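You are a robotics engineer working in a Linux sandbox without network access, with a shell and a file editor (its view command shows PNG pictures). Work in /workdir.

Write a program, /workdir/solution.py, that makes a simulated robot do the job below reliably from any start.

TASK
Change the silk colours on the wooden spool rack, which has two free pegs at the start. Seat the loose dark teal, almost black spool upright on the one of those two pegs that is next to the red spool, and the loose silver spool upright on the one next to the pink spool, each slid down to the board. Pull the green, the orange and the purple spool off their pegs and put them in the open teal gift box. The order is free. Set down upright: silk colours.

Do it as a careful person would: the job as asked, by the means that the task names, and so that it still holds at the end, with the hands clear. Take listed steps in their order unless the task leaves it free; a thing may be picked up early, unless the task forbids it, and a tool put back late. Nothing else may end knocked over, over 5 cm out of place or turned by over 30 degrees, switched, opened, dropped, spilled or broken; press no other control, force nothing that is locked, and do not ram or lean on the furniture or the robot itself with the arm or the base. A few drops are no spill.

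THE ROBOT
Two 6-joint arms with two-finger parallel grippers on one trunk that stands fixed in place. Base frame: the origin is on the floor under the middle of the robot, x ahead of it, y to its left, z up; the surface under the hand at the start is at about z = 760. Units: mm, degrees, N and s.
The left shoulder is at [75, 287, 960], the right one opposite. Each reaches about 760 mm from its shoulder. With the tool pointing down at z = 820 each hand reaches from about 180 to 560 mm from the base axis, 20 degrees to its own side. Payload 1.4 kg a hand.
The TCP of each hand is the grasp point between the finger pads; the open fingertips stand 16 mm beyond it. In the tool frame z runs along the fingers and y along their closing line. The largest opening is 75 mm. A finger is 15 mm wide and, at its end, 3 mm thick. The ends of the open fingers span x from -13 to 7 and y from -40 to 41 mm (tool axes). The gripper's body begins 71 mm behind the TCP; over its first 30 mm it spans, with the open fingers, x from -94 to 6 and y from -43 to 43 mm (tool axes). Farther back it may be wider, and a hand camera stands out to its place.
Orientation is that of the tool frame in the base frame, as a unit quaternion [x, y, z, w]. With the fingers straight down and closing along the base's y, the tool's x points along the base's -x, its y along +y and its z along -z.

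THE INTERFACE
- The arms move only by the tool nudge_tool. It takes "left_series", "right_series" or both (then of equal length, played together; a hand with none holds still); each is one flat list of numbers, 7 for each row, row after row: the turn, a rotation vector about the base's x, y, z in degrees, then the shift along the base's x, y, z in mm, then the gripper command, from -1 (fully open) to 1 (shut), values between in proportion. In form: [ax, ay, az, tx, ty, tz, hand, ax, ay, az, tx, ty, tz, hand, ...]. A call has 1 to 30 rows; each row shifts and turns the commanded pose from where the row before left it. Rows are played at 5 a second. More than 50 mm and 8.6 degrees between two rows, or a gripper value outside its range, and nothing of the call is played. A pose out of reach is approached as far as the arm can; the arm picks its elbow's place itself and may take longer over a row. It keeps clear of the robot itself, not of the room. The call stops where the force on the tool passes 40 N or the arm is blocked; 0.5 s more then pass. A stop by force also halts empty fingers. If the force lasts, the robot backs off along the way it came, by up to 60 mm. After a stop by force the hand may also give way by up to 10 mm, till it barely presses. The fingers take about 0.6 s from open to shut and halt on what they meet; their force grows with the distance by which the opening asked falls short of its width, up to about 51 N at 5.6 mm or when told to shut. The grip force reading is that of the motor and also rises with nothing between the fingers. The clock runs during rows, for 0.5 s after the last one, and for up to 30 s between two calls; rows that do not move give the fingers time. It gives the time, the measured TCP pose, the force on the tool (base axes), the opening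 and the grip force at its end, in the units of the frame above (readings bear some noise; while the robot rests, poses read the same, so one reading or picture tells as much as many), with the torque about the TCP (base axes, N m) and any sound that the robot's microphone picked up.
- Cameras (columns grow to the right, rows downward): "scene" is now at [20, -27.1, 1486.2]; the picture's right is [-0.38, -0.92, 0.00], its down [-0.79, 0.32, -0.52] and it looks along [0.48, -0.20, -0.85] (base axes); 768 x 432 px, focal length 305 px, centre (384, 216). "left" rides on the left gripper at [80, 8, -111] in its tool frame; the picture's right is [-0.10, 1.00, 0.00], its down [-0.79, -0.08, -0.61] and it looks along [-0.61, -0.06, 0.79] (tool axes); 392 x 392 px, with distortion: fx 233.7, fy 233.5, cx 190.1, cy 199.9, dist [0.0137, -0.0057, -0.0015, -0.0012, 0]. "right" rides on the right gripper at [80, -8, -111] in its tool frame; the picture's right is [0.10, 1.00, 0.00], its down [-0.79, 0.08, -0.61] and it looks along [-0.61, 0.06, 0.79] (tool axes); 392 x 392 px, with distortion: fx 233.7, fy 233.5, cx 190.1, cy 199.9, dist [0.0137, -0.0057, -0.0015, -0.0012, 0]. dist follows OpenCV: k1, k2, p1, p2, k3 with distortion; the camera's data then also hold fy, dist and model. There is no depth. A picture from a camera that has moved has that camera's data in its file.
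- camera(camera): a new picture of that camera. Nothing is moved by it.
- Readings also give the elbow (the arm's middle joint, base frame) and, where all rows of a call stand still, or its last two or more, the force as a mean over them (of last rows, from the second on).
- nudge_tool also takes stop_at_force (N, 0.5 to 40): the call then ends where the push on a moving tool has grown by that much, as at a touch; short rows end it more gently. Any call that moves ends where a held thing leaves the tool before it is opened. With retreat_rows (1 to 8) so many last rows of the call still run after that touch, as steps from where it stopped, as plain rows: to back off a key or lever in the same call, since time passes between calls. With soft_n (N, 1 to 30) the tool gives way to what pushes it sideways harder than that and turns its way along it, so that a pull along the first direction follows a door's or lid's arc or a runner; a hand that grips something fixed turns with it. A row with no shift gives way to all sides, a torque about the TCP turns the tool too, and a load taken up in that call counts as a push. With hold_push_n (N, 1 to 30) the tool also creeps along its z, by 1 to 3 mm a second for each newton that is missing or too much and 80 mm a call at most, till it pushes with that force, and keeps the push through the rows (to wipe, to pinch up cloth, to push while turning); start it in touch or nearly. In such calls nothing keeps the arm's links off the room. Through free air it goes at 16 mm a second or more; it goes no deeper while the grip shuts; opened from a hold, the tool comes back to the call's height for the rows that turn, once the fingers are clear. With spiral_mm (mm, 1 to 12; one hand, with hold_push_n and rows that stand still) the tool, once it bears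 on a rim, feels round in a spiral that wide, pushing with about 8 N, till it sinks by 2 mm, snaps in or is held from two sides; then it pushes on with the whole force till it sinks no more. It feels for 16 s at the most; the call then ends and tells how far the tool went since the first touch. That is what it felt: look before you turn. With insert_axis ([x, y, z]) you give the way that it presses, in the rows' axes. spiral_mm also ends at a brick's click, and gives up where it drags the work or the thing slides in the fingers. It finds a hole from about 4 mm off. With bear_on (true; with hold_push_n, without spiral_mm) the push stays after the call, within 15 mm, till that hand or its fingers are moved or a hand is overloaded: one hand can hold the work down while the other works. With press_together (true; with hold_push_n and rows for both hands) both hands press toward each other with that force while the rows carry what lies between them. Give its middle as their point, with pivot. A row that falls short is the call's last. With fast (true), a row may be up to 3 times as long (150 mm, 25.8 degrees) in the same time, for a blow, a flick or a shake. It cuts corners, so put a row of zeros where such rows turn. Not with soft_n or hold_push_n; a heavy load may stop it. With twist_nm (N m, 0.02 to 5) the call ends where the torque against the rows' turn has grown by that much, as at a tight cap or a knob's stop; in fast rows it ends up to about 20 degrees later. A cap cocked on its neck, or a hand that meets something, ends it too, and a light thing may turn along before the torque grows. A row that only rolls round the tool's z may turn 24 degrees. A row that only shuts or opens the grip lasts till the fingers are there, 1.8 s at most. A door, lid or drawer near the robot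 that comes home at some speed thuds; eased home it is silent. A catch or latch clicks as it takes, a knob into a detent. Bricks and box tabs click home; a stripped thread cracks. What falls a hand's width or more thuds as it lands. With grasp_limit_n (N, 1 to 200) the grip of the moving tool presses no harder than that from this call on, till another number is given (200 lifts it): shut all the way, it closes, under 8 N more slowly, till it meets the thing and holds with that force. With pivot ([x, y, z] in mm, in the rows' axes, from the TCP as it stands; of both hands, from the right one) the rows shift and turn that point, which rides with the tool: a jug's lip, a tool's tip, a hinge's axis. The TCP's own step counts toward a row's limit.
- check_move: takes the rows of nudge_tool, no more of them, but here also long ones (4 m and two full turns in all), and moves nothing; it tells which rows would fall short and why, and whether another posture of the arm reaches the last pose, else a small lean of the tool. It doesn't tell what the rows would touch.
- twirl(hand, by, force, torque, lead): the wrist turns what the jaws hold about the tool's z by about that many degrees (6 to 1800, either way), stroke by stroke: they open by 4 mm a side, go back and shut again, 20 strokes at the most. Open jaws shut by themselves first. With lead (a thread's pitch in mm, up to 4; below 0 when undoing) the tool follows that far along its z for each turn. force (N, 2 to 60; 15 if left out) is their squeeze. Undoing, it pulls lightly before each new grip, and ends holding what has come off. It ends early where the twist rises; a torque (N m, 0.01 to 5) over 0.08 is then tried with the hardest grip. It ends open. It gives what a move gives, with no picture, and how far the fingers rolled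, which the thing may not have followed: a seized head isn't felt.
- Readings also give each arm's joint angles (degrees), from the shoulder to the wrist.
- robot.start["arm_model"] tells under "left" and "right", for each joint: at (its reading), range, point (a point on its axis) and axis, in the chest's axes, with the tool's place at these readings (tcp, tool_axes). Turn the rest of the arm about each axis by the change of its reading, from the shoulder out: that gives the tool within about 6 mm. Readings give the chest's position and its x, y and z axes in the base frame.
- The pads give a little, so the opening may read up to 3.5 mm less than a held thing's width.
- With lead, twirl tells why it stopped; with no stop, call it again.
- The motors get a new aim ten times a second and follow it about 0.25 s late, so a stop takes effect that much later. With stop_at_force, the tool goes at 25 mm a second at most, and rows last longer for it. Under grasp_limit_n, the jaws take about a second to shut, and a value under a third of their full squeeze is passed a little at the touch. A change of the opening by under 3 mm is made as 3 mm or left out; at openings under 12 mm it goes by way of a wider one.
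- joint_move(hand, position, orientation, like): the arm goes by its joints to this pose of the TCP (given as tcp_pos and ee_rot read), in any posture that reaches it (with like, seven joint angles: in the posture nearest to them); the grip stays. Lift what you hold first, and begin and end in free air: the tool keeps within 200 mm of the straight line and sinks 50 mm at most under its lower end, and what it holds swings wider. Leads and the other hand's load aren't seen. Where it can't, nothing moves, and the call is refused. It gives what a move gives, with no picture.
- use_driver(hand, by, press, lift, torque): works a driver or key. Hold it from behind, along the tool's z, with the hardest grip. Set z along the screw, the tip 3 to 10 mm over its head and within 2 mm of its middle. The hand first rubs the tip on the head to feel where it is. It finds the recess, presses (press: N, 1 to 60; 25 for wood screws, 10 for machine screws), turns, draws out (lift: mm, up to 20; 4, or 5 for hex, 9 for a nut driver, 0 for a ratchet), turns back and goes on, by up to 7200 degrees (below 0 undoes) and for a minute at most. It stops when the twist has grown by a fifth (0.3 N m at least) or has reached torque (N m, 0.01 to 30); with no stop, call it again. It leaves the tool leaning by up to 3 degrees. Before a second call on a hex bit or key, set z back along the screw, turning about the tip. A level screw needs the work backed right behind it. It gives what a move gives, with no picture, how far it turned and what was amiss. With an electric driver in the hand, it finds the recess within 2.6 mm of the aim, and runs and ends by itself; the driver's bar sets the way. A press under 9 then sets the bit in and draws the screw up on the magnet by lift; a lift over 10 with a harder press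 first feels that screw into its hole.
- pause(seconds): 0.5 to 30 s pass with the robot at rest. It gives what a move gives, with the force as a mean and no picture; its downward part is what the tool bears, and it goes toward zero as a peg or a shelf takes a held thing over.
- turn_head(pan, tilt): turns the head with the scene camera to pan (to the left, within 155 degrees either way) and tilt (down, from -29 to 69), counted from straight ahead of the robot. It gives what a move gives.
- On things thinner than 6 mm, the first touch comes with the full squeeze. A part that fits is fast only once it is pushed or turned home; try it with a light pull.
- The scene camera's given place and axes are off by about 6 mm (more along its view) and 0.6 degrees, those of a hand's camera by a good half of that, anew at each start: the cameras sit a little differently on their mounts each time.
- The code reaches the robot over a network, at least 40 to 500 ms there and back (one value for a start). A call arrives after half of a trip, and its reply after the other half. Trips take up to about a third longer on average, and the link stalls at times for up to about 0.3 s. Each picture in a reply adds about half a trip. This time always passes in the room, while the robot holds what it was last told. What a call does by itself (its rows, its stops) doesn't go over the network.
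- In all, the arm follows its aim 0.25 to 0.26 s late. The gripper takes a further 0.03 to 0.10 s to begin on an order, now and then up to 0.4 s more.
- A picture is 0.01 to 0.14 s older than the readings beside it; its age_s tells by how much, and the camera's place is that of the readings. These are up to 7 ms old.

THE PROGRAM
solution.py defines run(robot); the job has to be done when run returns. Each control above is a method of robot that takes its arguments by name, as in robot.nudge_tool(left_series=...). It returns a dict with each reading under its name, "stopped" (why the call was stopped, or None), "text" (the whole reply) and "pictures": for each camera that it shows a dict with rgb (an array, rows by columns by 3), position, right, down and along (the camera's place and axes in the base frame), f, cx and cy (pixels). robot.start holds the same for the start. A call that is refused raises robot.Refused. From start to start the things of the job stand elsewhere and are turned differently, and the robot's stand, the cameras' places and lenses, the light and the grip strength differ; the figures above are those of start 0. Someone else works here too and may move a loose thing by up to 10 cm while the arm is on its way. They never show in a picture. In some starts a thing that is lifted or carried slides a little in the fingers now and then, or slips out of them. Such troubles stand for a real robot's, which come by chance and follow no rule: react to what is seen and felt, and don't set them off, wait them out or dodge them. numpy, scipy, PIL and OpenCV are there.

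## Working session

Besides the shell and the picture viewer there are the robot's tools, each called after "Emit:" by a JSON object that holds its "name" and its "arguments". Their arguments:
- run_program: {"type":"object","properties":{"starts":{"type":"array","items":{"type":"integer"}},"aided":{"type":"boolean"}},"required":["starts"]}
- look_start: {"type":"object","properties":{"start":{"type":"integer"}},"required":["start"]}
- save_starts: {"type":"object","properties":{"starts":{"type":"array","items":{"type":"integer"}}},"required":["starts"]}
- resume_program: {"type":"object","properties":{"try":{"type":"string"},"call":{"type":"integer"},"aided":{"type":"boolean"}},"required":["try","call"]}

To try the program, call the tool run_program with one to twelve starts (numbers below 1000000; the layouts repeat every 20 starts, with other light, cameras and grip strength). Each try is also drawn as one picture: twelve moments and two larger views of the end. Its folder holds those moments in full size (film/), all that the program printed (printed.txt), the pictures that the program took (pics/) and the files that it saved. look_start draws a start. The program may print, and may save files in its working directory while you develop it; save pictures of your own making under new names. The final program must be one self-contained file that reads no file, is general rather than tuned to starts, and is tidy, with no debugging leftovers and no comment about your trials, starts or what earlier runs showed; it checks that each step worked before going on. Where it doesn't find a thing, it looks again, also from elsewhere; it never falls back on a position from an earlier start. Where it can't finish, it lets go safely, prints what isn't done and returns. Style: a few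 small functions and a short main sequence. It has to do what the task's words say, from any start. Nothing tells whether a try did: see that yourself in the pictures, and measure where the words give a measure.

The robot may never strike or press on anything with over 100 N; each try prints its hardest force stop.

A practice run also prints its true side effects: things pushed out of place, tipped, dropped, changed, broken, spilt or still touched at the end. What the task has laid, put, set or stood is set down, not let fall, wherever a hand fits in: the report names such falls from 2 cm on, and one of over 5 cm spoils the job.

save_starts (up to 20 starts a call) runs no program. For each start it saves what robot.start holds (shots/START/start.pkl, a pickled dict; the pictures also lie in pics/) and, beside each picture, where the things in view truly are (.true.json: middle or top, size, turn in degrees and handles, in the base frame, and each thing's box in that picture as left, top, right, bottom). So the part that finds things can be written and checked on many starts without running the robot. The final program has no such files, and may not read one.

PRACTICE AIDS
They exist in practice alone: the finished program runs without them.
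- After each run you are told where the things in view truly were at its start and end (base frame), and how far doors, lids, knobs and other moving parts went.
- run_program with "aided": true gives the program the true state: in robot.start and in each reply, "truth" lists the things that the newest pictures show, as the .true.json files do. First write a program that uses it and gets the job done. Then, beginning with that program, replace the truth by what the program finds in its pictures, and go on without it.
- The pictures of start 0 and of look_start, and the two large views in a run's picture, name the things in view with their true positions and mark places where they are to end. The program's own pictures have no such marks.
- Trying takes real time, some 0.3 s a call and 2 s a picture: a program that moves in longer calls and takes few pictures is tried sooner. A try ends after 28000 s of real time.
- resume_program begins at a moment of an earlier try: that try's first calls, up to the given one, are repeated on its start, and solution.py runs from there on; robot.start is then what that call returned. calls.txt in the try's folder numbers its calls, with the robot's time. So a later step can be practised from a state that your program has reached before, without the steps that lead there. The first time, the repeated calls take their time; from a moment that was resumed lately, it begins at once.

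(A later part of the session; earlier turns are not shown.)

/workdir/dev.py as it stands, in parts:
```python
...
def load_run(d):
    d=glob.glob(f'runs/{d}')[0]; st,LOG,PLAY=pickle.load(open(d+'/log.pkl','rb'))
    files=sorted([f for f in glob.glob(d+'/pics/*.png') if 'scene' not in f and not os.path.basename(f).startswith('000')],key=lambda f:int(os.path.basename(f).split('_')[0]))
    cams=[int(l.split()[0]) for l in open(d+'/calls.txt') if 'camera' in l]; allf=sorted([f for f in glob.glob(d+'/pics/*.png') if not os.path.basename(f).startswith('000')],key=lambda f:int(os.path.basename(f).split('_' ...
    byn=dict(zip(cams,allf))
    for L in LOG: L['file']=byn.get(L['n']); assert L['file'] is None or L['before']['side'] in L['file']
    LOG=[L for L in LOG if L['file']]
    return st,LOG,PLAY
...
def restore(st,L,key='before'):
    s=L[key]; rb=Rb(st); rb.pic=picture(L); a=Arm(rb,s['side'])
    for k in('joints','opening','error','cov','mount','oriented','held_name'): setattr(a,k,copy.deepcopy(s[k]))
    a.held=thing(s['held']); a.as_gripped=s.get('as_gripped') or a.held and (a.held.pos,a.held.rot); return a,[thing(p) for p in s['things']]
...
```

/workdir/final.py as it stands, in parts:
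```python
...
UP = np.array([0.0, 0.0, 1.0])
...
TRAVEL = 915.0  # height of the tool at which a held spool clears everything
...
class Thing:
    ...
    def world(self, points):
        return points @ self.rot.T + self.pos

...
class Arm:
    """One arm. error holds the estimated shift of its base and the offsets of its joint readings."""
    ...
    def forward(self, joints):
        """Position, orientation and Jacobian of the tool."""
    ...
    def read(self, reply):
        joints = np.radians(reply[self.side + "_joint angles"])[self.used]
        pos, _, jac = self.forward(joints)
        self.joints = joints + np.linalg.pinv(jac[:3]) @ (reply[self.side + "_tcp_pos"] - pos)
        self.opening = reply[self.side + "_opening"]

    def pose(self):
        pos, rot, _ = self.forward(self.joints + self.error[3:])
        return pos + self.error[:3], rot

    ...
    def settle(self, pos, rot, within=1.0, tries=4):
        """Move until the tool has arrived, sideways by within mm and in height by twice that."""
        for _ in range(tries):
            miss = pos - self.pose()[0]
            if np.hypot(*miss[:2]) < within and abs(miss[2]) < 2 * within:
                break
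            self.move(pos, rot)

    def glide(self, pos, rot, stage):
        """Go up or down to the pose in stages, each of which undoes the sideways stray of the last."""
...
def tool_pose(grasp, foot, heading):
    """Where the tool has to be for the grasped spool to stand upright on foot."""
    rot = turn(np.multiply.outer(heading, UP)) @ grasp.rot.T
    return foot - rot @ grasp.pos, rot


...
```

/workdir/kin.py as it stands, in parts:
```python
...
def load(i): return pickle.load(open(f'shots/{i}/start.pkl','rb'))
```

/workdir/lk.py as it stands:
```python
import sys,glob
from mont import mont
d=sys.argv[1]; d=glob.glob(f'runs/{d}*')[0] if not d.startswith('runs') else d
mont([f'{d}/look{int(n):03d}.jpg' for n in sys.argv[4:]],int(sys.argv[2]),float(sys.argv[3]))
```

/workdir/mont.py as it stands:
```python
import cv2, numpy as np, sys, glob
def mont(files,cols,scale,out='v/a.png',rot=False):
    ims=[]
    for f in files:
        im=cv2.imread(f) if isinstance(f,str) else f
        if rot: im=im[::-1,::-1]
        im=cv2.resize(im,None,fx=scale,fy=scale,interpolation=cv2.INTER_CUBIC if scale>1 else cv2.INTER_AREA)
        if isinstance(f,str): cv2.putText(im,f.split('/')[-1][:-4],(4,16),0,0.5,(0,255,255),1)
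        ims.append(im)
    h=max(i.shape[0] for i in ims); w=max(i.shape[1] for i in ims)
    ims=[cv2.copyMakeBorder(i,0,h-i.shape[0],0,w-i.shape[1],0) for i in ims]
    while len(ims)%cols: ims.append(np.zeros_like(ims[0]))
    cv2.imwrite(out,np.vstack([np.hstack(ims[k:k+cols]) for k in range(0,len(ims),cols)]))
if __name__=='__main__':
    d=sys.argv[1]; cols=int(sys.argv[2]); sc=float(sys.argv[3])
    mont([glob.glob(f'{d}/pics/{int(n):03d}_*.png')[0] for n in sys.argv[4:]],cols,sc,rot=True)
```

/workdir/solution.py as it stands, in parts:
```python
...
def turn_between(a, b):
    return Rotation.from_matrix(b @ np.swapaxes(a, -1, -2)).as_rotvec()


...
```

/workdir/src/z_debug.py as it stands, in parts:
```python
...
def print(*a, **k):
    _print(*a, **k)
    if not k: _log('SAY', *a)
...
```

```bash
cd /workdir && cat src/z_debug.py; ls runs/019_start92 | head -50; grep -v "out of the left" runs/019_start92/out.txt | tail -30 | cut -c1-400; tail -30 runs/019_start92/moves.txt | cut -c1-250
```

```text
# ---- debug wrapper
import pickle, traceback, time
np.set_printoptions(precision=1, suppress=True, linewidth=220)
_OUT = open('out.txt', 'w'); _LOG = []; _S = dict(n=0, clock=0, truth=None, bench=None, seen={})
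def _log(*a): print(f"[{_S['n']}]", *a, file=_OUT, flush=True)
class _Robot:
    def __init__(s, r): s.r, s.start, s.Refused = r, r.start, r.Refused
    def __getattr__(s, name):
        def call(**kw):
            rep = getattr(s.r, name)(**kw); _S['n'] += 1
            if 'clock' in rep: _S['clock'] = rep['clock']; _S['rep'] = rep
            if name == 'camera':
                _S['pic'] = rep['pictures'][kw['camera']]; _S['truth'] = rep.get('truth')
                if kw['camera'] == 'scene': pickle.dump(_S['pic'], open(f"scene{_S['n']}.pkl", 'wb'))
                for t in rep.get('truth') or []:
                    if 'silk' in t['name'] or t['name'] in ('gift box', 'spool rack'): _S['seen'].setdefault(t['name'], set())
            extra = [l for l in rep['text'].split('\n') if not l.startswith(('left_', 'right_', 'clock', 'chest', 'head')) and 'joints allow' not in l] if name == 'nudge_tool' else []
            if rep.get('stopped') or extra: _log('  REPLY', rep.get('stopped'), extra)
            return rep
        return call
def _wrap(cls, name, before=None, after=None):
    f = getattr(cls, name)
    def g(self, *a, **k):
        c = before(self, *a, **k) if before else None
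        r = f(self, *a, **k)
        if after: after(self, r, c, *a, **k)
        return r
    setattr(cls, name, g)
def _nm(t):
    b = _S['bench']
    for n, s in b.spools.items():
        if s is t: return str(n)[:3]
    return 'HELD' if any(a.held is t for a in b.arms) else type(t).__name__[:3]
_match = View.match
def _m(self, things, search=False):
    r = _match(self, things, search); _S['view'] = self
    if len(things) == 1 and type(things[0]) is Spool: _S['hf'] = r.get(things[0], 0)
    _S.setdefault('dots', []).append(self.outlines(things)[2])
    return r
View.match = _m
def _plain(t): return None if t is None else (type(t).__name__, _nm(t), {k: np.copy(v) for k, v in vars(t).items() if k != 'contents'})
def _state(arm, things):
    return dict(side=arm.side, joints=arm.joints, opening=arm.opening, error=arm.error.copy(), cov=arm.cov.copy(), mount=arm.mount, oriented=arm.oriented, held=_plain(arm.held), held_name=arm.held_name, as_gripped=arm.as_gripped, things=[_plain(t) for t in things])
def _look0(arm, things):
    _S['dots'] = []
    return arm.pose()[0], _state(arm, things)
def _look1(arm, fits, c, things):
    v = _S['view']; im = cv2.resize(v.rgb[..., ::-1].astype(np.uint8), None, fx=2, fy=2, interpolation=cv2.INTER_CUBIC)
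    for d in _S['dots']:
        for u in d: cv2.circle(im, tuple(((u + .5) * 2 - .5).round().astype(int).tolist()), 1, (0, 255, 255), -1)
    cv2.imwrite(f"look{_S['n']:03d}.jpg", im[::-1, ::-1])
    _LOG.append(dict(n=_S['n'], before=c[1], after=_state(arm, things), truth=_S['truth'], pic={k: x for k, x in _S['pic'].items() if k != 'rgb'}))
    h = f"held f{_S.get('hf', 0):.1f} {arm.held.pos} {np.degrees(np.arctan2(-arm.held.rot[0,2],-arm.held.rot[2,2])):.1f} op {arm.opening}" if arm.held else ''
    _log('  look', arm.side[0], arm.pose()[0], 'd', arm.pose()[0] - c[0], ' '.join(f"{_nm(t)}{int(f*9.99)}" for t, f in fits.items() if not _nm(t).isdigit()), h)
_wrap(Arm, 'look', _look0, _look1)
_wrap(Arm, 'set_opening', None, lambda a, r, c, o, **k: _log('  opening', round(o, 1), '->', a.opening, 'force', _S['rep'][a.side + '_grasp_force'], a.pose()[0]))
_wrap(Arm, 'move', None, lambda a, r, c, p, rot, **k: print(f"[{_S['n']}]", a.side[0], p, a.pose()[0] - p, round(np.degrees(np.linalg.norm(turn_between(a.pose()[1], rot))), 1), np.array(_S['rep'][a.side + '_contact_force']), a.opening, file=_MOV, flush=True))
_PLAY = []
_wrap(Arm, 'play', lambda a, c, **k: (a.command, a.joints), lambda a, r, c, cmds, **k: _PLAY.append((_S['n'], a.side, c[0], c[1], np.array(cmds), a.joints, _S['rep'][a.side + '_contact_force'])))
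_MOV = open('moves.txt', 'w')
_wrap(Bench, '__init__', None, lambda b, r, c, *a: _S.update(bench=b))
_wrap(Bench, 'survey', None, lambda b, r, c: _log('SURVEY board', b.board.pos, 'box', b.box.pos, {n: s.pos[:2].round().tolist() for n, s in b.spools.items() if n in (*SEATS, *GIFTS)}, len(b.spools), {k: int(v) for k, v in b.site_of.items()}))
_wrap(Bench, 'take', lambda b, arm, name, grasp, heading: _log('TAKE', arm.side, name, round(np.degrees(np.arccos(-grasp.rot[2,2]))), round(np.degrees(heading)), b.spools[name].pos, 't', _S['clock']))
_wrap(Bench, 'put', lambda b, arm, base, foot, heading: _log('PUT', type(base).__name__, foot, base.local(foot), round(np.degrees(heading)), 't', _S['clock']))
_wrap(Bench, 'slide_box', lambda b, arm, shift: _log('SLIDE', shift))
_wrap(Bench, 'spot_for', None, lambda b, r, c, name, arm, grasp, things: grasp is arm.held and _log('  room', round(float(r[0]), 1)))
_print = print
def print(*a, **k):
    _print(*a, **k)
    if not k: _log('SAY', *a)
_run = run
def run(robot):
    t = time.process_time()
    try: _run(_Robot(robot))
    except Exception:
        tb = traceback.format_exc(); _log('\n'.join(l for l in tb.split('\n') if l.startswith('  File') and not l.endswith(' g') or not l.startswith(' '))); print('CRASH', tb[-100:])
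    pickle.dump(({k: v for k, v in robot.start.items()}, _LOG, _PLAY), open('log.pkl', 'wb'))
    _log('END clock', _S['clock'], 'cpu', time.process_time() - t)
calls.txt
film
film.png
log.pkl
look007.jpg
look010.jpg
look013.jpg
look020.jpg
look025.jpg
look030.jpg
look040.jpg
look044.jpg
look047.jpg
look051.jpg
look061.jpg
look064.jpg
look071.jpg
look076.jpg
look081.jpg
look091.jpg
look097.jpg
look100.jpg
look105.jpg
look115.jpg
look119.jpg
look122.jpg
look127.jpg
look131.jpg
look137.jpg
look162.jpg
look165.jpg
look172.jpg
look175.jpg
look178.jpg
look180.jpg
look184.jpg
look193.jpg
look200.jpg
look210.jpg
look214.jpg
look222.jpg
look227.jpg
look236.jpg
look240.jpg
look243.jpg
look249.jpg
look253.jpg
look256.jpg
look266.jpg
look271.jpg
[450]   look l [666.2 -58.4 905.4] d [-2.4 -0.4  0.7] Peg9 gre9 
[452]   look l [670.2 -59.8 903.4] d [-0.  -0.5 -0.4] Peg9 gre9 
[458]   look l [674.7 -62.3 885.6] d [ 1.8 -0.1  1.6] gre9 tea6 red9 
[463]   look l [668.6 -59.3 880.8] d [-0.8 -1.4 -1.7] gre9 tea6 red9 
[471]   look l [671.7 -60.  852.2] d [-0.9  0.2  2.4] Box9 gre8 tea9 red9 
[475]   look l [669.5 -58.7 823.8] d [-0.5  1.6  1.9] Boa9 Box9 gre9 tea7 red9 
[476]   opening 0 -> 26.4 force 26.1 [668.5 -58.9 821.6]
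[483]   room -2.5
[483] PUT Board [555.3  17.  760. ] [ 90. 110.   0.] -66 t 1016.2
[485]   look l [554.6  23.5 916.9] d [ 5.  -0.8 -0.9] Boa8 Box8 Peg9 Peg9 pin9 sil9 tea9 red9 held f1.0 [36.4  0.  30.9] 60.6 op 26.4
[487]   look l [552.   25.2 915.3] d [0. 0. 0.] Boa9 Box8 Peg9 Peg9 pin9 sil9 tea9 red9 held f1.0 [36.4  0.  30.9] 60.6 op 26.4
[493]   look l [551.   25.7 848.7] d [-0.   0.2  2.9] Boa9 Box8 Peg8 pin9 sil9 tea9 red9 held f1.0 [36.4  0.  30.9] 60.6 op 26.4
[497]   look l [551.5  25.8 817.4] d [0.3 0.3 0.9] Boa9 Box8 Peg8 pin9 sil9 red9 held f1.0 [36.4  0.  30.9] 60.6 op 26.4
[500]   opening 30.9 -> 30.4 force 0.0 [550.   24.9 804.9]
[506]   look l [552.9  23.8 911.2] d [ 1.5  1.3 -3.7] Boa8 Box6 Peg9 Peg9 pin9 sil9 tea9 red9 gre9 
[506] TAKE left green 37 -30 [555.7  15.9 760. ] t 1059.0
[507]   opening 42.5 -> 42.6 force 0.1 [553.3  22.8 914.8]
[509]   look l [553.1  15.6 916.8] d [ 0.4 -0.   1.4] Boa7 Box9 Peg9 pin9 sil9 tea9 red9 pur9 ora9 gre9 
[516]   look l [550.3  17.7 865.3] d [-1.4 -0.9 -0.9] Boa8 Box9 Peg9 sil9 tea9 red9 pur9 ora9 gre9 
[523]   look l [552.1  18.8 837.1] d [ 0.1 -0.2  0.1] Boa9 Box8 Peg9 sil9 tea9 red8 pur9 gre8 
[526]   look l [552.5  18.7 812. ] d [0.6 0.3 1.6] Boa8 Box9 sil9 red8 gre9 
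[527]   opening 0 -> 27.3 force 25.8 [550.8  19.7 809.4]
[534]   room 4.8
[534] PUT Box [652.4 101.1 763. ] [6. 6. 3.] -31 t 1137.9
[536]   look l [636.  103.9 898. ] d [ -9.3  -0.7 -10.8] Boa6 Box9 Peg9 Peg9 tea9 red9 pur9 ora9 held f1.0 [25.   0.  43.2] 36.4 op 27.3
[541]   look l [647.4 104.1 914.5] d [-0.2  0.5  3.2] Boa6 Box9 Peg9 Peg9 tea9 red9 pur9 ora9 held f1.0 [25.1  0.  43.3] 36.5 op 27.0
[542]   REPLY stopped in row 4 (left hand): the force on the tool passed its limit at 40 N (the readings are from after the stop); the commanded pose is now the measured one ['stops so far: 1, the hardest at 40 N', 'stopped in row 4 (left hand): the force on the tool passed its limit at 40 N (the readings are from after the stop); the commanded pose is now the measured one']
[542] SAY Starting afresh, since the left arm stopped: stopped in row 4 (left hand): the force on the tool passed its limit at 40 N (the readings are from after the stop); the commanded pose is now the measured one
[542] SAY Not done: standing the purple spool in its place, standing the orange spool in its place, standing the green spool in its place, putting the box back
[542] END clock 1151.5 cpu 206.653643463
[503] l [551.8  23.6 831.2] [ 0.4  0.4 -0.9] 0.3 [ 1.6 -0.2 -3. ] 30.4
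[504] l [551.8  23.6 839.9] [-0.5 -1.1  0.7] 0.3 [-0.2  0.8 -1.8] 30.4
[505] l [551.3  22.5 915. ] [ 0.1 -0.1 -0. ] 0.0 [-0.6  0.4 -2.5] 30.4
[508] l [552.6  17.7 915. ] [ 0.  -2.2  0.5] 0.4 [-5.6  3.4 -1.8] 42.6
[510] l [552.1  18.3 915. ] [ 0.9 -0.1 -0.1] 0.0 [10.4 -6.2  2.2] 42.6
[511] l [552.1  18.3 902.5] [-0.3  0.2  0.7] 0.2 [ 2.2 -1.   0.4] 42.6
[512] l [552.1  18.3 890.1] [ 0.8  0.1 -0.7] 0.2 [ 0.  -0.4  2. ] 42.6
[513] l [552.1  18.3 877.7] [-2.4 -0.1 -5.4] 1.0 [ 1.1 -1.2  1. ] 42.6
[514] l [552.1  18.3 865.3] [ 0.1  0.5 -5. ] 0.1 [ 0.7 -0.9  2.1] 42.6
[515] l [552.1  18.3 865.3] [-0.4  0.3  0.9] 0.5 [ 1.6 -0.7 -1.2] 42.6
[517] l [552.2  18.4 865.3] [ 0.7 -1.2  1.5] 0.2 [ 1.3 -1.9 -0.9] 42.6
[518] l [552.2  18.4 865.3] [ 2.1 -0.6  1.8] 0.4 [ 4.9 -3.  -0.3] 42.6
[519] l [552.2  18.4 865.3] [-0.9 -0.6 -1.5] 0.2 [ 1.9 -0.2 -0.9] 42.6
[520] l [552.2  18.4 850.3] [-0.1 -0.1 -1.2] 0.4 [-0.1 -0.9  1.5] 42.6
[521] l [552.2  18.4 836.8] [-1.3  0.7 -4.2] 0.5 [ 1.9 -0.2  0.9] 42.6
[522] l [552.2  18.4 836.8] [-0.2  0.6  0.2] 0.5 [-1.7  1.3 -1.9] 42.6
[524] l [552.3  18.5 824.5] [ 2.  -1.9  1.9] 0.5 [ 0.  -0.4  2.6] 42.6
[525] l [552.3  18.5 811.8] [-0.4 -0.1 -1.4] 0.2 [ 0.3 -0.4  2.3] 42.6
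[528] l [550.8  19.7 818.6] [-0.8 -0.1 -3.9] 0.7 [-0.4  1.  -2.8] 27.3
[529] l [550.8  19.7 827.7] [ 1.  -0.5  4.8] 0.2 [-0.3 -0.9 -2.9] 27.3
[530] l [550.8  19.7 836.9] [ 0.1 -0.4  1.7] 0.4 [-4.   1.5 -3.3] 27.3
[531] l [550.8  19.7 846.1] [-1.  -0.7 -1. ] 0.4 [ 1.6 -1.  -3. ] 27.3
[532] l [550.8  19.7 855.2] [0.3 0.  3.9] 0.1 [-0.5  0.  -1.9] 27.3
[533] l [550.8  19.7 864.4] [-1.  -1.   1.6] 0.1 [-0.7  0.8 -3.2] 27.3
[534] l [549.8  18.7 915. ] [0.7 0.2 2.3] 0.2 [ 0.2  0.8 -2.8] 27.3
[535] l [647.  104.6 915. ] [-1.7  0.  -6.2] 0.9 [-14.4   3.1  -4.8] 27.3
[537] l [648.  103.9 898. ] [ 1.  -1.1 -4.2] 0.5 [-13.6   3.1  -3.7] 27.3
[538] l [648.  103.9 898. ] [ 0.8  0.2 -5.5] 0.6 [ 7.6 -3.1  2.6] 27.3
[539] l [648.  103.9 898. ] [ 1.7 -0.5  0.9] 0.6 [15.2 -4.9  3.2] 27.3
[540] l [648.  103.9 898. ] [-0.5 -0.3 13.3] 0.9 [10.1 -3.3  1.5] 27.0
```

```bash
cd /workdir && tail -12 runs/019_start92/calls.txt | cut -c1-900; python3 lk.py 019_start92 2 0.8 526 536 541; cat t37.py
```

```text
531 1132.3 s nudge_tool
532 1134.0 s nudge_tool
533 1135.5 s nudge_tool
534 1137.9 s nudge_tool
535 1142.0 s nudge_tool
536 1142.4 s camera
537 1144.5 s nudge_tool
538 1145.8 s nudge_tool
539 1147.2 s nudge_tool
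540 1148.5 s nudge_tool
541 1149.0 s camera
542 1151.5 s nudge_tool
# estimates against truth in the box frame:  t37.py RUN from to
exec(open('dev.py').read())
import sys
st,LOG,PLAY=load_run(sys.argv[1])
for L in LOG:
    if not int(sys.argv[2])<=L['n']<=int(sys.argv[3]): continue
    a,W=restore(st,L,'after'); X=W[1]; x=[t for t in L['truth'] if t['name']=='gift box']
    if not x: continue
    T=Box(np.r_[x[0]['centre'][:2],760],turn(np.radians(x[0]['yaw'])*UP)); align(T,X,4); pos,rot=a.pose()
    est=[(t.name,X.local(t.pos)[:2].round(1)) for t in W[2:] if type(t) is Spool and np.abs(X.local(t.pos)[:2]).max()<50]
    if a.held: est.append(('H',X.local(pos+rot@a.held.world(28.5*UP)).round(1)))
    print(L['n'],'hd',round(np.degrees(np.arctan2(*(rot[:,2]@X.rot)[1::-1]))),*[f'{n}{p}' for n,p in est],'TRUE',*[T.local(np.array(t['centre'])).round(1) for t in L['truth'] if 'silk' in t['name'] and np.abs(T.local(np.array(t['centre']))[:2]).max()<55],x[0]['centre'][:2])
```

View /workdir/runs/019_start92/film.png

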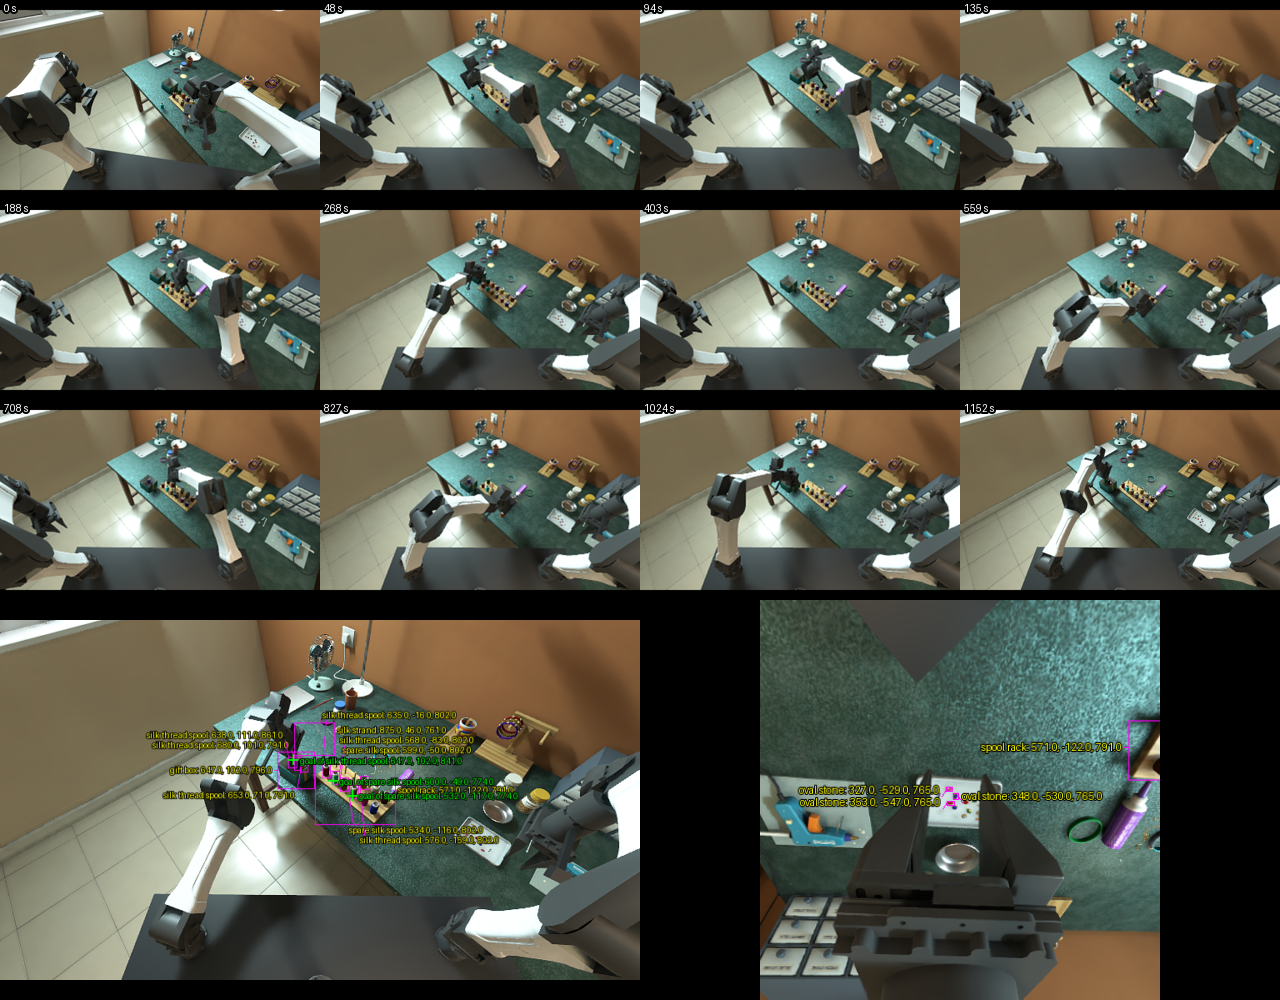

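View /workdir/v/a.png

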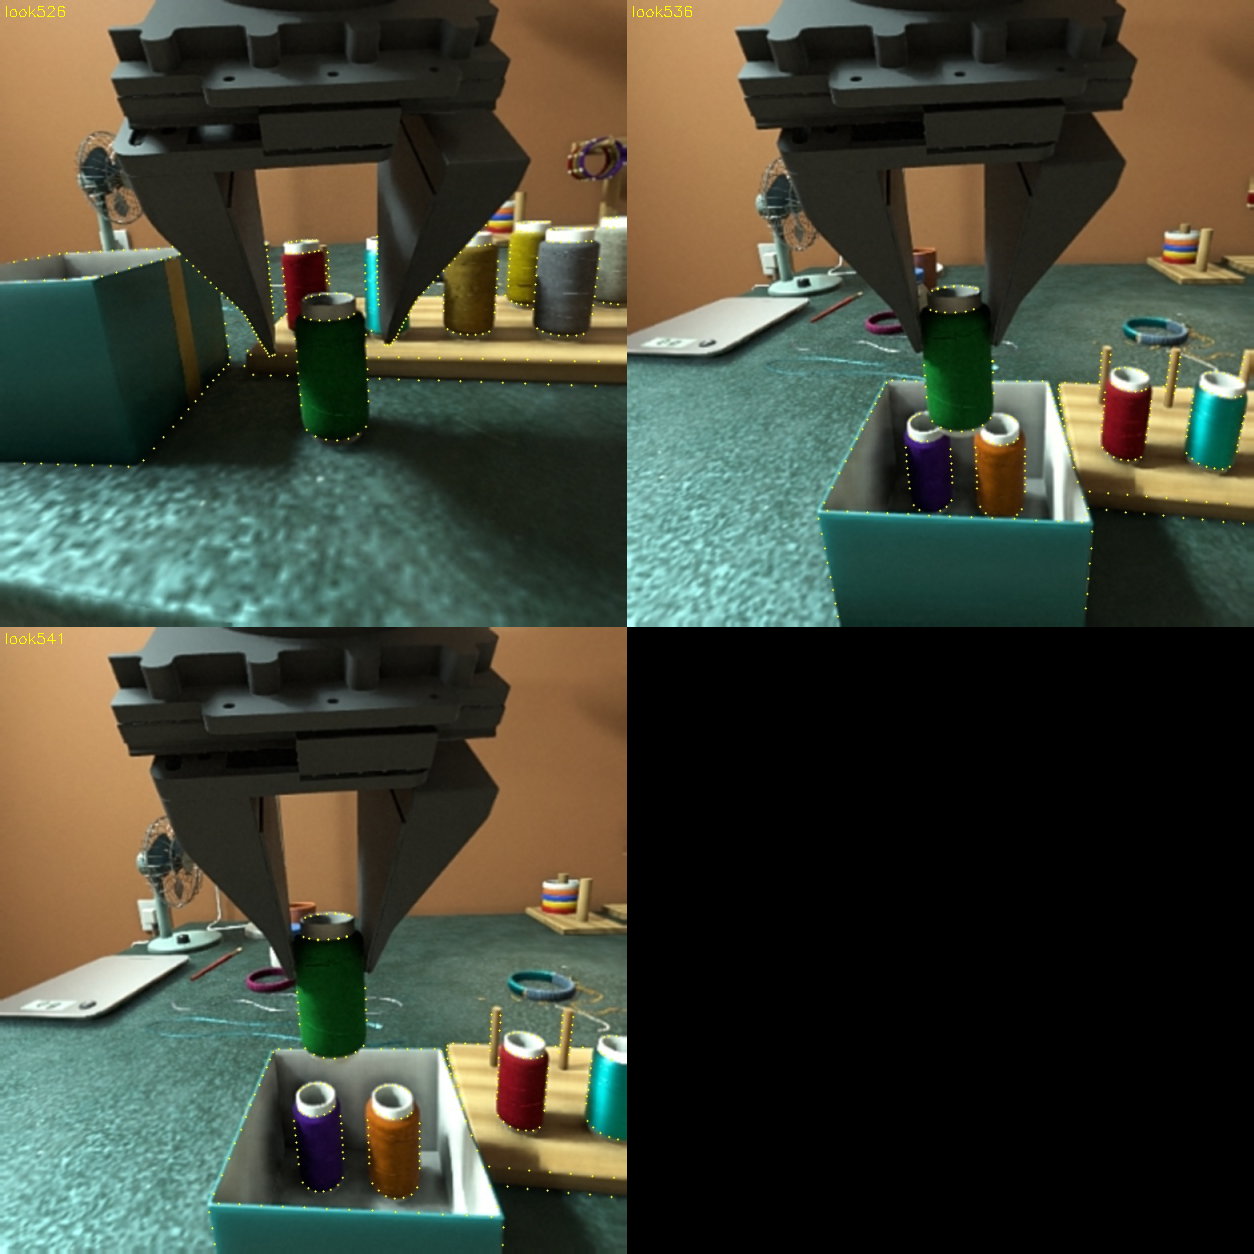

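```bash
cd /workdir && cat dev.py; cat > t54.py <<'E'
exec(open('dev.py').read())
import sys
np.set_printoptions(precision=1,suppress=True,linewidth=200)
st,LOG,PLAY=load_run(sys.argv[1])
for n,side,c0,j0,cmds,j1,f in PLAY:
    if int(sys.argv[2])<=n<=int(sys.argv[3]):
        print(n,side,'j0',np.degrees(j0),'cmd0',np.degrees(c0-j0),'last cmd',np.degrees(cmds[-1]),'j1-cmd',np.degrees(j1-cmds[-1]),len(cmds),f)
print(np.degrees(Arm(type('R',(),dict(start=st)),'left').limits))
for L in LOG:
    if int(sys.argv[2])<=L['n']<=int(sys.argv[3]):
        print(L['n'],np.degrees(L['after']['joints']),L['after']['error'][:3],np.degrees(L['after']['error'][3:]))
E
python3 t54.py 019_start92 524 542; python3 t37.py 019_start92 520 542
```

```text
import pickle,time,glob,copy,json,os
exec(open('final.py').read())
from mont import mont
import kin
np.set_printoptions(precision=2,suppress=True,linewidth=200)
def thing(p):
    if p is None: return None
    t=object.__new__(globals()[p[0]]); t.__dict__.update({k:(float(v) if v.ndim==0 else v.copy()) for k,v in p[2].items()}); t.name=p[1]; t.contents=[]; return t
class Rb:
    def __init__(s,st): s.start=st
    def camera(s,camera): return dict(pictures={camera:s.pic})
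def load_run(d):
    d=glob.glob(f'runs/{d}')[0]; st,LOG,PLAY=pickle.load(open(d+'/log.pkl','rb'))
    files=sorted([f for f in glob.glob(d+'/pics/*.png') if 'scene' not in f and not os.path.basename(f).startswith('000')],key=lambda f:int(os.path.basename(f).split('_')[0]))
    cams=[int(l.split()[0]) for l in open(d+'/calls.txt') if 'camera' in l]; allf=sorted([f for f in glob.glob(d+'/pics/*.png') if not os.path.basename(f).startswith('000')],key=lambda f:int(os.path.basename(f).split('_')[0]))
    byn=dict(zip(cams,allf))
    for L in LOG: L['file']=byn.get(L['n']); assert L['file'] is None or L['before']['side'] in L['file']
    LOG=[L for L in LOG if L['file']]
    return st,LOG,PLAY
def picture(L): return dict(L['pic'],rgb=cv2.imread(L['file'])[...,::-1].copy())
def restore(st,L,key='before'):
    s=L[key]; rb=Rb(st); rb.pic=picture(L); a=Arm(rb,s['side'])
    for k in('joints','opening','error','cov','mount','oriented','held_name'): setattr(a,k,copy.deepcopy(s[k]))
    a.held=thing(s['held']); a.as_gripped=s.get('as_gripped') or a.held and (a.held.pos,a.held.rot); return a,[thing(p) for p in s['things']]
def hand_view(a,L):
    view=View(picture(L)).place(*a.mount)
    for cloud in (*Fingers(a.opening).clouds(), grid([-80, 8], [-70, 70], [-71, -95])): view.cover(cloud)
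    if a.held: view.cover(a.held.cloud(),6)
    pos,rot=a.pose(); return view.place(pos+rot@a.mount[0],rot@a.mount[1],np.diag([4,4,4,.02,.02,.02])**2)
def overlay(view,things,k=2):
    im=cv2.resize(view.rgb[...,::-1].astype(np.uint8),None,fx=k,fy=k,interpolation=cv2.INTER_CUBIC)
    for u in view.outlines(things)[2]: cv2.circle(im,tuple(((u+.5)*k-.5).round().astype(int).tolist()),1,(0,255,255),-1)
    return im[::-1,::-1].copy()
524 left j0 [30.4 42.9 81.8 11.9 89.6 -0.6] cmd0 [-0.1 -0.9  0.6 -1.2 -0.  -0.1] last cmd [30.4 44.7 83.9  8.  89.8 -0.2] j1-cmd [ 0.1 -0.6 -1.1  1.1 -0.1 -0.2] 5 [0.0, -0.4, 2.6]
525 left j0 [30.5 44.  82.8  9.1 89.7 -0.4] cmd0 [-0.1  0.6  1.1 -1.1  0.1  0.2] last cmd [30.3 45.8 85.3  6.  89.5 -0.2] j1-cmd [ 0.1 -0.8 -0.6  0.5  0.1 -0.2] 5 [0.3, -0.4, 2.3]
527 left j0 [30.5 45.1 84.7  6.4 89.6 -0.4] cmd0 [-0.1  0.8  0.6 -0.5 -0.1  0.2] last cmd [30.3 45.8 85.3  6.  89.5 -0.2] j1-cmd [ 0.1 -0.6 -0.6  0.8 -0.2 -0.2] 3 [-2.6, 1.5, 1.3]
528 left j0 [30.4 45.3 84.7  6.8 89.3 -0.3] cmd0 [-0.1  0.6  0.6 -0.8  0.2  0.2] last cmd [30.3 43.6 83.7  8.6 89.5 -0.2] j1-cmd [ 0.2  1.4 -0.3  0.4  0.  -0.1] 4 [-0.4, 1.0, -2.8]
529 left j0 [30.5 45.1 83.5  8.9 89.5 -0.2] cmd0 [-0.2 -1.4  0.3 -0.4 -0.   0.1] last cmd [30.2 42.1 83.  10.2 89.2 -0.5] j1-cmd [ 0.2  1.2 -0.4  0.6  0.2  0.3] 5 [-0.3, -0.9, -2.9]
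530 left j0 [30.4 43.3 82.6 10.8 89.4 -0.2] cmd0 [-0.2 -1.2  0.4 -0.6 -0.2 -0.3] last cmd [30.2 41.6 82.3 11.8 89.1 -0.6] j1-cmd [ 0.1  1.3 -0.6  0.8 -0.1  0.2] 3 [-4.0, 1.5, -3.3]
531 left j0 [30.3 42.9 81.6 12.5 89.  -0.4] cmd0 [-0.1 -1.3  0.6 -0.8  0.1 -0.2] last cmd [30.5 40.7 81.5 13.4 89.5 -0.2] j1-cmd [-0.   1.5 -0.2  0.1 -0.3 -0. ] 4 [1.6, -1.0, -3.0]
532 left j0 [30.5 42.2 81.3 13.6 89.2 -0.2] cmd0 [ 0.  -1.5  0.2 -0.1  0.3  0. ] last cmd [30.3 39.9 80.2 15.1 89.6 -0.5] j1-cmd [ 0.1  1.3 -0.3  0.6 -0.4  0.1] 4 [-0.5, 0.0, -1.9]
533 left j0 [30.3 41.2 79.9 15.8 89.2 -0.4] cmd0 [-0.1 -1.3  0.3 -0.6  0.4 -0.1] last cmd [30.5 39.4 79.1 16.9 89.7 -0.2] j1-cmd [ 0.   1.2  0.   0.3 -0.4 -0. ] 3 [-0.7, 0.8, -3.2]
534 left j0 [30.5 40.7 79.1 17.1 89.3 -0.2] cmd0 [-0.  -1.2 -0.  -0.3  0.4  0. ] last cmd [30.5 37.3 71.2 27.2 89.7 -0.2] j1-cmd [-0.   1.1 -0.   0.1 -0.4 -0. ] 7 [0.2, 0.8, -2.8]
535 left j0 [30.5 38.4 71.1 27.2 89.3 -0.2] cmd0 [ 0.  -1.1  0.  -0.1  0.4  0. ] last cmd [ 16.9  57.6  38.4  42.3  80.3 -12.5] j1-cmd [ 0.2 -0.1  0.1  0.2  0.3  0.3] 10 [-14.4, 3.1, -4.8]
537 left j0 [ 17.   57.5  38.5  42.5  80.6 -12.2] cmd0 [-0.2  0.1 -0.1 -0.2 -0.3 -0.3] last cmd [ 16.5  60.9  33.9  42.6  80.2 -12.8] j1-cmd [ 0.3  0.9 -2.1  1.2  0.2  0. ] 3 [-13.6, 3.1, -3.7]
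538 left j0 [ 16.8  61.8  31.7  43.7  80.4 -12.8] cmd0 [-0.3 -0.9  2.1 -1.2 -0.2 -0. ] last cmd [ 16.4  59.2  36.3  41.4  80.4 -12.4] j1-cmd [ 0.3  2.4 -4.1  2.2  0.2 -0.2] 2 [7.6, -3.1, 2.6]
539 left j0 [ 16.7  61.7  32.2  43.6  80.6 -12.6] cmd0 [-0.3 -2.4  4.1 -2.2 -0.2  0.2] last cmd [ 16.4  57.8  36.4  40.4  80.2 -12.3] j1-cmd [ 0.2  2.1 -1.9  1.4  0.1 -0.3] 2 [15.2, -4.9, 3.2]
540 left j0 [ 16.6  59.9  34.5  41.8  80.3 -12.6] cmd0 [-0.2 -2.1  1.9 -1.4 -0.1  0.3] last cmd [ 16.6  58.7  34.7  42.7  80.6 -12.3] j1-cmd [ 0.2  0.3 -1.1  0.6 -0.1 -0.1] 2 [10.1, -3.3, 1.5]
[[-148.  173.]
 [ -88.  118.]
 [   2.  175.]
 [ -88.   88.]
 [   2.  178.]
 [-118.  118.]]
526 [30.5 45.1 84.7  6.4 89.6 -0.4] [23.  -0.5 -8. ] [ 0.6  0.4 -1.3  7.5  1.2  1.4]
536 [ 17.   57.5  38.5  42.5  80.6 -12.2] [ 14.9  -1.9 -11.4] [ 0.6  1.4 -2.   8.1  1.1  1.3]
541 [ 16.7  59.   33.6  43.3  80.5 -12.4] [ 12.5  -1.8 -11.8] [ 0.4  1.4 -2.5  8.   0.9  1. ]
523 hd -79 pur[ 20.8 -25.1] ora[-19.1 -24.3] TRUE [ 21.2 -25.3  31. ] [-19.1 -23.9  31. ] [653.0, 97.0]
526 hd -79 pur[ 20.8 -25.1] ora[-19.1 -24.3] TRUE [ 21.2 -25.3  31. ] [-19.1 -23.9  31. ] [653.0, 97.0]
536 hd -81 pur[ 21.  -24.9] ora[-19.5 -23.8] H[ -2.2  15.6 116.7] TRUE [ 21.2 -25.3  31. ] [ -1.6  14.3 119. ] [-19.1 -23.9  31. ] [653.0, 97.0]
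541 hd -80 pur[ 20.9 -24.7] ora[-19.5 -23.6] H[  5.7   6.4 133.4] TRUE [ 21.2 -25.3  31. ] [  6.3   6.6 134. ] [-19.1 -23.9  31. ] [653.0, 97.0]
```

```bash
cd /workdir && cat mkreplay.py; cat > t55.py <<'E'
exec(open('dev.py').read())
np.set_printoptions(precision=2,suppress=True,linewidth=200)
st,LOG,PLAY=load_run('019_start92')
L=[l for l in LOG if l['n']==541][0]
a,W=restore(st,L,'after'); a.command=PLAY[-1][4][-1]; a.grip=1
box=W[1]
pos,rot=tool_pose(a.held,box.world(np.array([6,6,3.]))-UP,np.radians(-31))
print(pos,a.pose()[0])
def play(cmds,**k):
    p,r,jac=a.forward(np.vstack([a.command,cmds]))
    print(np.degrees(np.vstack([a.command,cmds])));print(p)
    print([np.linalg.svd(j*np.array([1,1,1,200,200,200])[:,None])[1][-1].round(1) for j in jac])
    a.joints=a.command=cmds[-1]
a.play=play
a.settle(np.r_[pos[:2], min(a.pose()[0][2], TRAVEL)], rot, within=1.2,tries=1)
print('glide')
a.glide(pos+80*UP,rot,14)
for e in range(10,50,4):
    j=a.joints.copy(); j[2]=np.radians(e); print(e,np.linalg.svd(a.forward(j)[2]*np.array([1,1,1,200,200,200])[:,None])[1][-1].round(1))
E
python3 t55.py; cat runs/019_start92/printed.txt | head -5 | cut -c1-300; ls runs/019_start92/film runs/019_start92/pics | tail -22
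```

```text
# solution.py that replays recorded calls of a run:  mkreplay.py RUN from to
exec(open('dev.py').read())
import sys
st,LOG,PLAY=pickle.load(open(f'runs/{sys.argv[1]}/log.pkl','rb')); a0,b0=int(sys.argv[2]),int(sys.argv[3]); calls=[]
ops={int(l[1:].split(']')[0]):float(l.split()[2]) for l in open(f'runs/{sys.argv[1]}/out.txt') if ' opening ' in l}
for n,side,c0,j0,cmds,j1,f in PLAY:
    if a0<n<=b0:
        a=Arm(Rb(st),side); pos,rot,_=a.forward(np.vstack([c0,cmds])); grip=1-ops[max(k for k in ops if k<=n)]/37.5
        calls.append((n,side,np.c_[np.degrees(turn_between(rot[:-1],rot[1:])),np.diff(pos,axis=0),np.full(len(cmds),grip)].ravel().round(4).tolist()))
open('solution.py','w').write(f"CALLS={calls!r}\n"+'''
def run(robot):
    for n,side,rows in CALLS:
        r=robot.nudge_tool(**{side+'_series':rows}); t=robot.camera(camera='scene')['truth']
        box=[x for x in t if x['name']=='gift box'][0]['centre']
        print(n,r[side+'_opening'],box[:2],[(x['centre'],x.get('tilt',0)) for x in t if 'silk' in x['name'] and abs(x['centre'][0]-box[0])+abs(x['centre'][1]-box[1])<70])
''')
[648.36 103.81 811.68] [647.36 104.12 914.47]
glide
[[ 16.57  58.71  34.67  42.74  80.57 -12.27]
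 [ 16.65  60.61  32.16  44.15  80.72 -12.18]
 [ 16.81  62.5   29.5   45.64  80.87 -12.04]
 [ 16.89  63.53  27.96  46.49  80.95 -11.97]
 [ 16.89  63.53  27.96  46.49  80.95 -11.97]]
[[657.64 103.62 940.15]
 [658.55 102.79 933.29]
 [658.93 101.16 927.29]
 [659.14 100.37 924.37]
 [659.14 100.37 924.37]]
[np.float64(23.4), np.float64(20.8), np.float64(17.9), np.float64(16.2), np.float64(16.2)]
[[ 16.89  63.53  27.96  46.49  80.95 -11.97]
 [ 16.72  61.29  31.93  43.79  80.72 -12.19]
 [ 16.67  60.13  34.92  41.63  80.65 -12.27]
 [ 16.67  60.13  34.92  41.63  80.65 -12.27]]
[[659.14 100.37 924.37]
 [659.79 101.63 928.35]
 [659.83 102.03 925.83]
 [659.83 102.03 925.83]]
[np.float64(16.2), np.float64(20.5), np.float64(23.8), np.float64(23.8)]
10 4.7
14 0.3
18 5.1
22 9.8
26 14.3
30 18.6
34 22.8
38 26.9
42 30.8
46 34.6
Starting afresh, since the hand camera shows something else than expected
Starting afresh, since the left arm stopped: stopped in row 4 (left hand): the force on the tool passed its limit at 40 N (the readings are from after the stop); the commanded pose is now the measured one
Starting afresh, since a place is out of the left arm's reach
Starting afresh, since a place is out of the left arm's reach
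Starting afresh, since a place is out of the left arm's reach
539_left.json
539_left.png
541_left.json
541_left.png
547_left.json
547_left.png
551_left.json
551_left.png
560_left.json
560_left.png
564_left.json
564_left.png
571_left.json
571_left.png
578_left.json
578_left.png
581_left.json
581_left.png
591_left.json
591_left.png
596_left.json
596_left.png
```

```bash
cd /workdir && cat > t56.py <<'E'
exec(open('dev.py').read())
np.set_printoptions(precision=2,suppress=True,linewidth=200)
st,LOG,PLAY=load_run('019_start92')
L=[l for l in LOG if l['n']==541][0]
a,W=restore(st,L,'after'); a.command=PLAY[-1][4][-1]; a.grip=1
box=W[1]
pos,rot=tool_pose(a.held,box.world(np.array([6,6,3.]))-UP,np.radians(-31))
R=[]
def play(cmds,**k):
    p,r,jac=a.forward(np.vstack([a.command,cmds]))
    R.append(np.c_[np.degrees(turn_between(r[:-1],r[1:])),np.diff(p,axis=0),np.ones(len(cmds))].ravel().round(4).tolist()); raise Trouble
a.play=play
with suppress(Trouble): a.glide(pos+80*UP,rot,14)
open('solution.py','w').write(f"ROWS={R[0]!r}\n"+'''
def show(r): print({k[5:]:r[k] for k in r if k.startswith('left_')}, r['stopped'])
def run(robot):
    show(robot.pause(seconds=0.5))
    r=robot.nudge_tool(left_series=ROWS); show(r); print(r['text'][-600:])
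    show(robot.pause(seconds=0.5))
''')
E
python3 t56.py; cat solution.py
cat > t57.py <<'E'
import pickle,glob,numpy as np
rows=[]
for d in sorted(glob.glob('runs/01[2-9]_*')):
    try: st,LOG,PLAY=pickle.load(open(d+'/log.pkl','rb'))
    except Exception: continue
    e=np.array([[np.degrees(p[5][2]),np.degrees(p[4][:,2].min()),np.linalg.norm(p[6])] for p in PLAY])
    if len(e)==0: continue
    rows.append(e); print(d[5:],int(d.split('start')[1])%20,e[:,0].min().round(),e[:,1].min().round(),e[:,2].max().round(),end=' | ')
e=np.vstack(rows); print()
for lo in range(22,70,4):
    m=(e[:,0]>=lo)&(e[:,0]<lo+4)
    if m.any(): print(lo,m.sum(),np.percentile(e[m,2],[50,90,100]).round())
E
python3 t57.py
```

```text
ROWS=[0.2754, 0.7644, 0.0816, 0.9033, -0.8313, -6.8645, 1.0, 0.2331, 0.7068, 0.0449, 0.3833, -1.6334, -6.0018, 1.0, 0.1139, 0.3434, 0.0232, 0.205, -0.7882, -2.9194, 1.0, 0.0, 0.0, 0.0, 0.0, 0.0, 0.0, 1.0]

def show(r): print({k[5:]:r[k] for k in r if k.startswith('left_')}, r['stopped'])
def run(robot):
    show(robot.pause(seconds=0.5))
    r=robot.nudge_tool(left_series=ROWS); show(r); print(r['text'][-600:])
    show(robot.pause(seconds=0.5))
012_start61 1 47.0 47.0 13.0 | 012_start65 5 37.0 38.0 17.0 | 012_start66 6 46.0 46.0 14.0 | 012_start68 8 46.0 46.0 13.0 | 012_start71 11 40.0 39.0 14.0 | 012_start72 12 34.0 34.0 16.0 | 012_start73 13 39.0 39.0 16.0 | 012_start74 14 42.0 42.0 14.0 | 012_start75 15 28.0 31.0 16.0 | 012_start76 16 43.0 42.0 13.0 | 012_start78 18 43.0 44.0 16.0 | 012_start79 19 42.0 42.0 14.0 | 013_start80 0 45.0 45.0 15.0 | 013_start81 1 50.0 49.0 11.0 | 013_start82 2 42.0 41.0 15.0 | 013_start83 3 40.0 42.0 15.0 | 013_start84 4 39.0 39.0 15.0 | 013_start85 5 45.0 45.0 14.0 | 013_start86 6 43.0 43.0 13.0 | 013_start87 7 35.0 36.0 16.0 |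 013_start88 8 45.0 45.0 14.0 | 013_start89 9 29.0 32.0 18.0 | 013_start90 10 42.0 42.0 15.0 | 013_start91 11 41.0 42.0 12.0 | 016_start81 1 47.0 46.0 13.0 | 016_start85 5 37.0 37.0 12.0 | 017_start85 5 32.0 34.0 14.0 | 017_start86 6 40.0 40.0 16.0 | 018_start85 5 26.0 29.0 13.0 | 018_start86 6 41.0 39.0 15.0 | 019_start100 0 36.0 35.0 14.0 | 019_start103 3 41.0 41.0 13.0 | 019_start104 4 33.0 34.0 13.0 | 019_start107 7 23.0 26.0 16.0 | 019_start109 9 30.0 29.0 16.0 | 019_start110 10 31.0 29.0 17.0 | 019_start92 12 30.0 31.0 17.0 | 019_start93 13 40.0 41.0 15.0 | 019_start95 15 29.0 31.0 15.0 | 019_start96 16 25.0 28.0 14.0 | 019_start98 18 37.0 35.0 15.0 | 019_start99 19 21.0 22.0 16.0 | 
22 5 [ 9. 10. 10.]
26 15 [ 8. 11. 13.]
30 51 [ 6. 11. 16.]
34 87 [ 6. 12. 16.]
38 176 [ 6. 12. 18.]
42 382 [ 6. 10. 17.]
46 659 [ 4.  9. 16.]
50 1013 [ 3.  8. 17.]
54 1422 [ 3.  8. 15.]
58 1335 [ 3.  7. 13.]
62 1020 [ 3.  7. 13.]
66 783 [ 3.  7. 13.]
```

Emit:
{"name": "resume_program", "arguments": {"try": "019_start92", "call": 541, "aided": true}}

```text
start 92: the program ran to its end; ended at 1154 s after 3 calls; force stops 0; side effects: gift box was pushed out of place; spool green is still touched; picture: runs/020_start92/film.png
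truly, at the start (base frame, mm): spare silk spool middle [532.0, 64.0, 788.0], turned 7.0 degrees; second front peg top [600.0, -49.0, 774.0], turned -135.0 degrees; spare silk spool middle [419.0, -112.0, 788.0], turned 149.0 degrees; fourth front peg top [532.0, -117.0, 774.0], turned -135.0 degrees; silk thread spool middle [611.0, -127.0, 802.0], turned -119.0 degrees; gift box middle [742.0, 27.0, 796.0], turned -40.0 degrees; silk thread spool middle [679.0, -59.0, 802.0], turned 147.0 degrees; silk thread spool middle [641.0, -93.0, 802.0], turned -166.0 degrees; silk thread spool middle [464.0, -183.0, 802.0], turned 100.0 degrees; silk thread spool middle [498.0, -153.0, 802.0], turned 53.0 degrees; silk thread spool middle [508.0, -228.0, 802.0], turned 22.0 degrees; silk thread spool middle [541.0, -196.0, 802.0], turned -25.0 degrees; silk thread spool middle [568.0, -83.0, 802.0], turned -41.0 degrees; silk thread spool middle [576.0, -159.0, 802.0], turned -72.0 degrees; spool rack middle [571.0, -122.0, 791.0], turned -135.0 degrees
truly, at the end (base frame, mm): spare silk spool middle [599.0, -50.0, 802.0], turned -13.0 degrees; second front peg top [600.0, -49.0, 774.0], turned -135.0 degrees; spare silk spool middle [534.0, -116.0, 802.0], turned 143.0 degrees; fourth front peg top [532.0, -117.0, 774.0], turned -135.0 degrees; silk thread spool middle [686.0, 97.0, 791.0], turned -65.0 degrees; gift box middle [653.0, 97.0, 796.0], turned -40.0 degrees; silk thread spool middle [638.0, 111.0, 847.0], turned 113.0 degrees; silk thread spool middle [659.0, 67.0, 791.0], turned -133.0 degrees; silk thread spool middle [635.0, -16.0, 802.0], turned -135.0 degrees; silk thread spool middle [568.0, -83.0, 802.0], turned -41.0 degrees; spool rack middle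 [571.0, -122.0, 791.0], turned -135.0 degrees; silk strand middle [875.0, 46.0, 761.0]; oval stone middle [327.0, -529.0, 765.0], turned -128.0 degrees; silk thread spool middle [576.0, -159.0, 802.0], turned -72.0 degrees; oval stone middle [348.0, -530.0, 765.0], turned -56.0 degrees; oval stone middle [353.0, -547.0, 765.0], turned -125.0 degrees
{'tcp_pos': [657.7, 102.0, 940.8], 'ee_rot': [0.263, 0.887, -0.091, 0.37], 'contact_force': [5.2, -2.2, 1.5], 'mean force': [5.25, -1.18, 1.7], 'wrist_torque': [0.02, 0.05, 0.0], 'opening': 27.0, 'grasp_force': 25.7, 'joint angles': [16.7, 59.1, 0.0, 33.7, 43.3, 80.4, -12.5], 'elbow': [296.0, 229.0, 1094.9]} None
{'tcp_pos': [656.9, 100.6, 921.9], 'ee_rot': [0.262, 0.895, -0.09, 0.351], 'contact_force': [-21.3, 6.7, -5.2], 'wrist_torque': [-0.04, -0.11, -0.06], 'opening': 27.0, 'grasp_force': 26.0, 'joint angles': [16.9, 62.5, 0.0, 30.3, 45.5, 80.8, -12.2], 'elbow': [303.1, 226.3, 1082.2]} None
orce: 26.0
left_joint angles: [16.9, 62.5, 0.0, 30.3, 45.5, 80.8, -12.2]
left_elbow: [303.1, 226.3, 1082.2]
right_tcp_pos: [207.7, -424.8, 999.8]
right_ee_rot: [0.341, 0.94, 0.001, -0.012]
right_contact_force: [-1.3, -0.5, 0.3]
right_wrist_torque: [0.02, -0.03, -0.01]
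right_opening: 32.8
right_grasp_force: 0.1
right_joint angles: [-39.9, -6.3, 0.0, 106.3, 81.3, 90.3, 0.0]
right_elbow: [52.9, -294.1, 1221.9]
left joints allow a turn about the tool's z of: [100.0, -130.0]
chest position: [0.1, 0.0, 960.1]
chest axes: [[1.0, 0.0, 0.0], [0.0, 1.0, 0.0], [0.0, 0.0, 1.0]]
head pan, tilt: [0.1, 56.1]
{'tcp_pos': [649.4, 102.7, 893.2], 'ee_rot': [0.262, 0.906, -0.089, 0.321], 'contact_force': [13.8, -4.2, 1.2], 'mean force': [13.87, -4.22, 0.91], 'wrist_torque': [0.01, 0.1, -0.01], 'opening': 27.0, 'grasp_force': 26.1, 'joint angles': [16.9, 64.2, 0.0, 31.9, 45.9, 80.7, -12.2], 'elbow': [307.0, 225.0, 1075.0]} None
```

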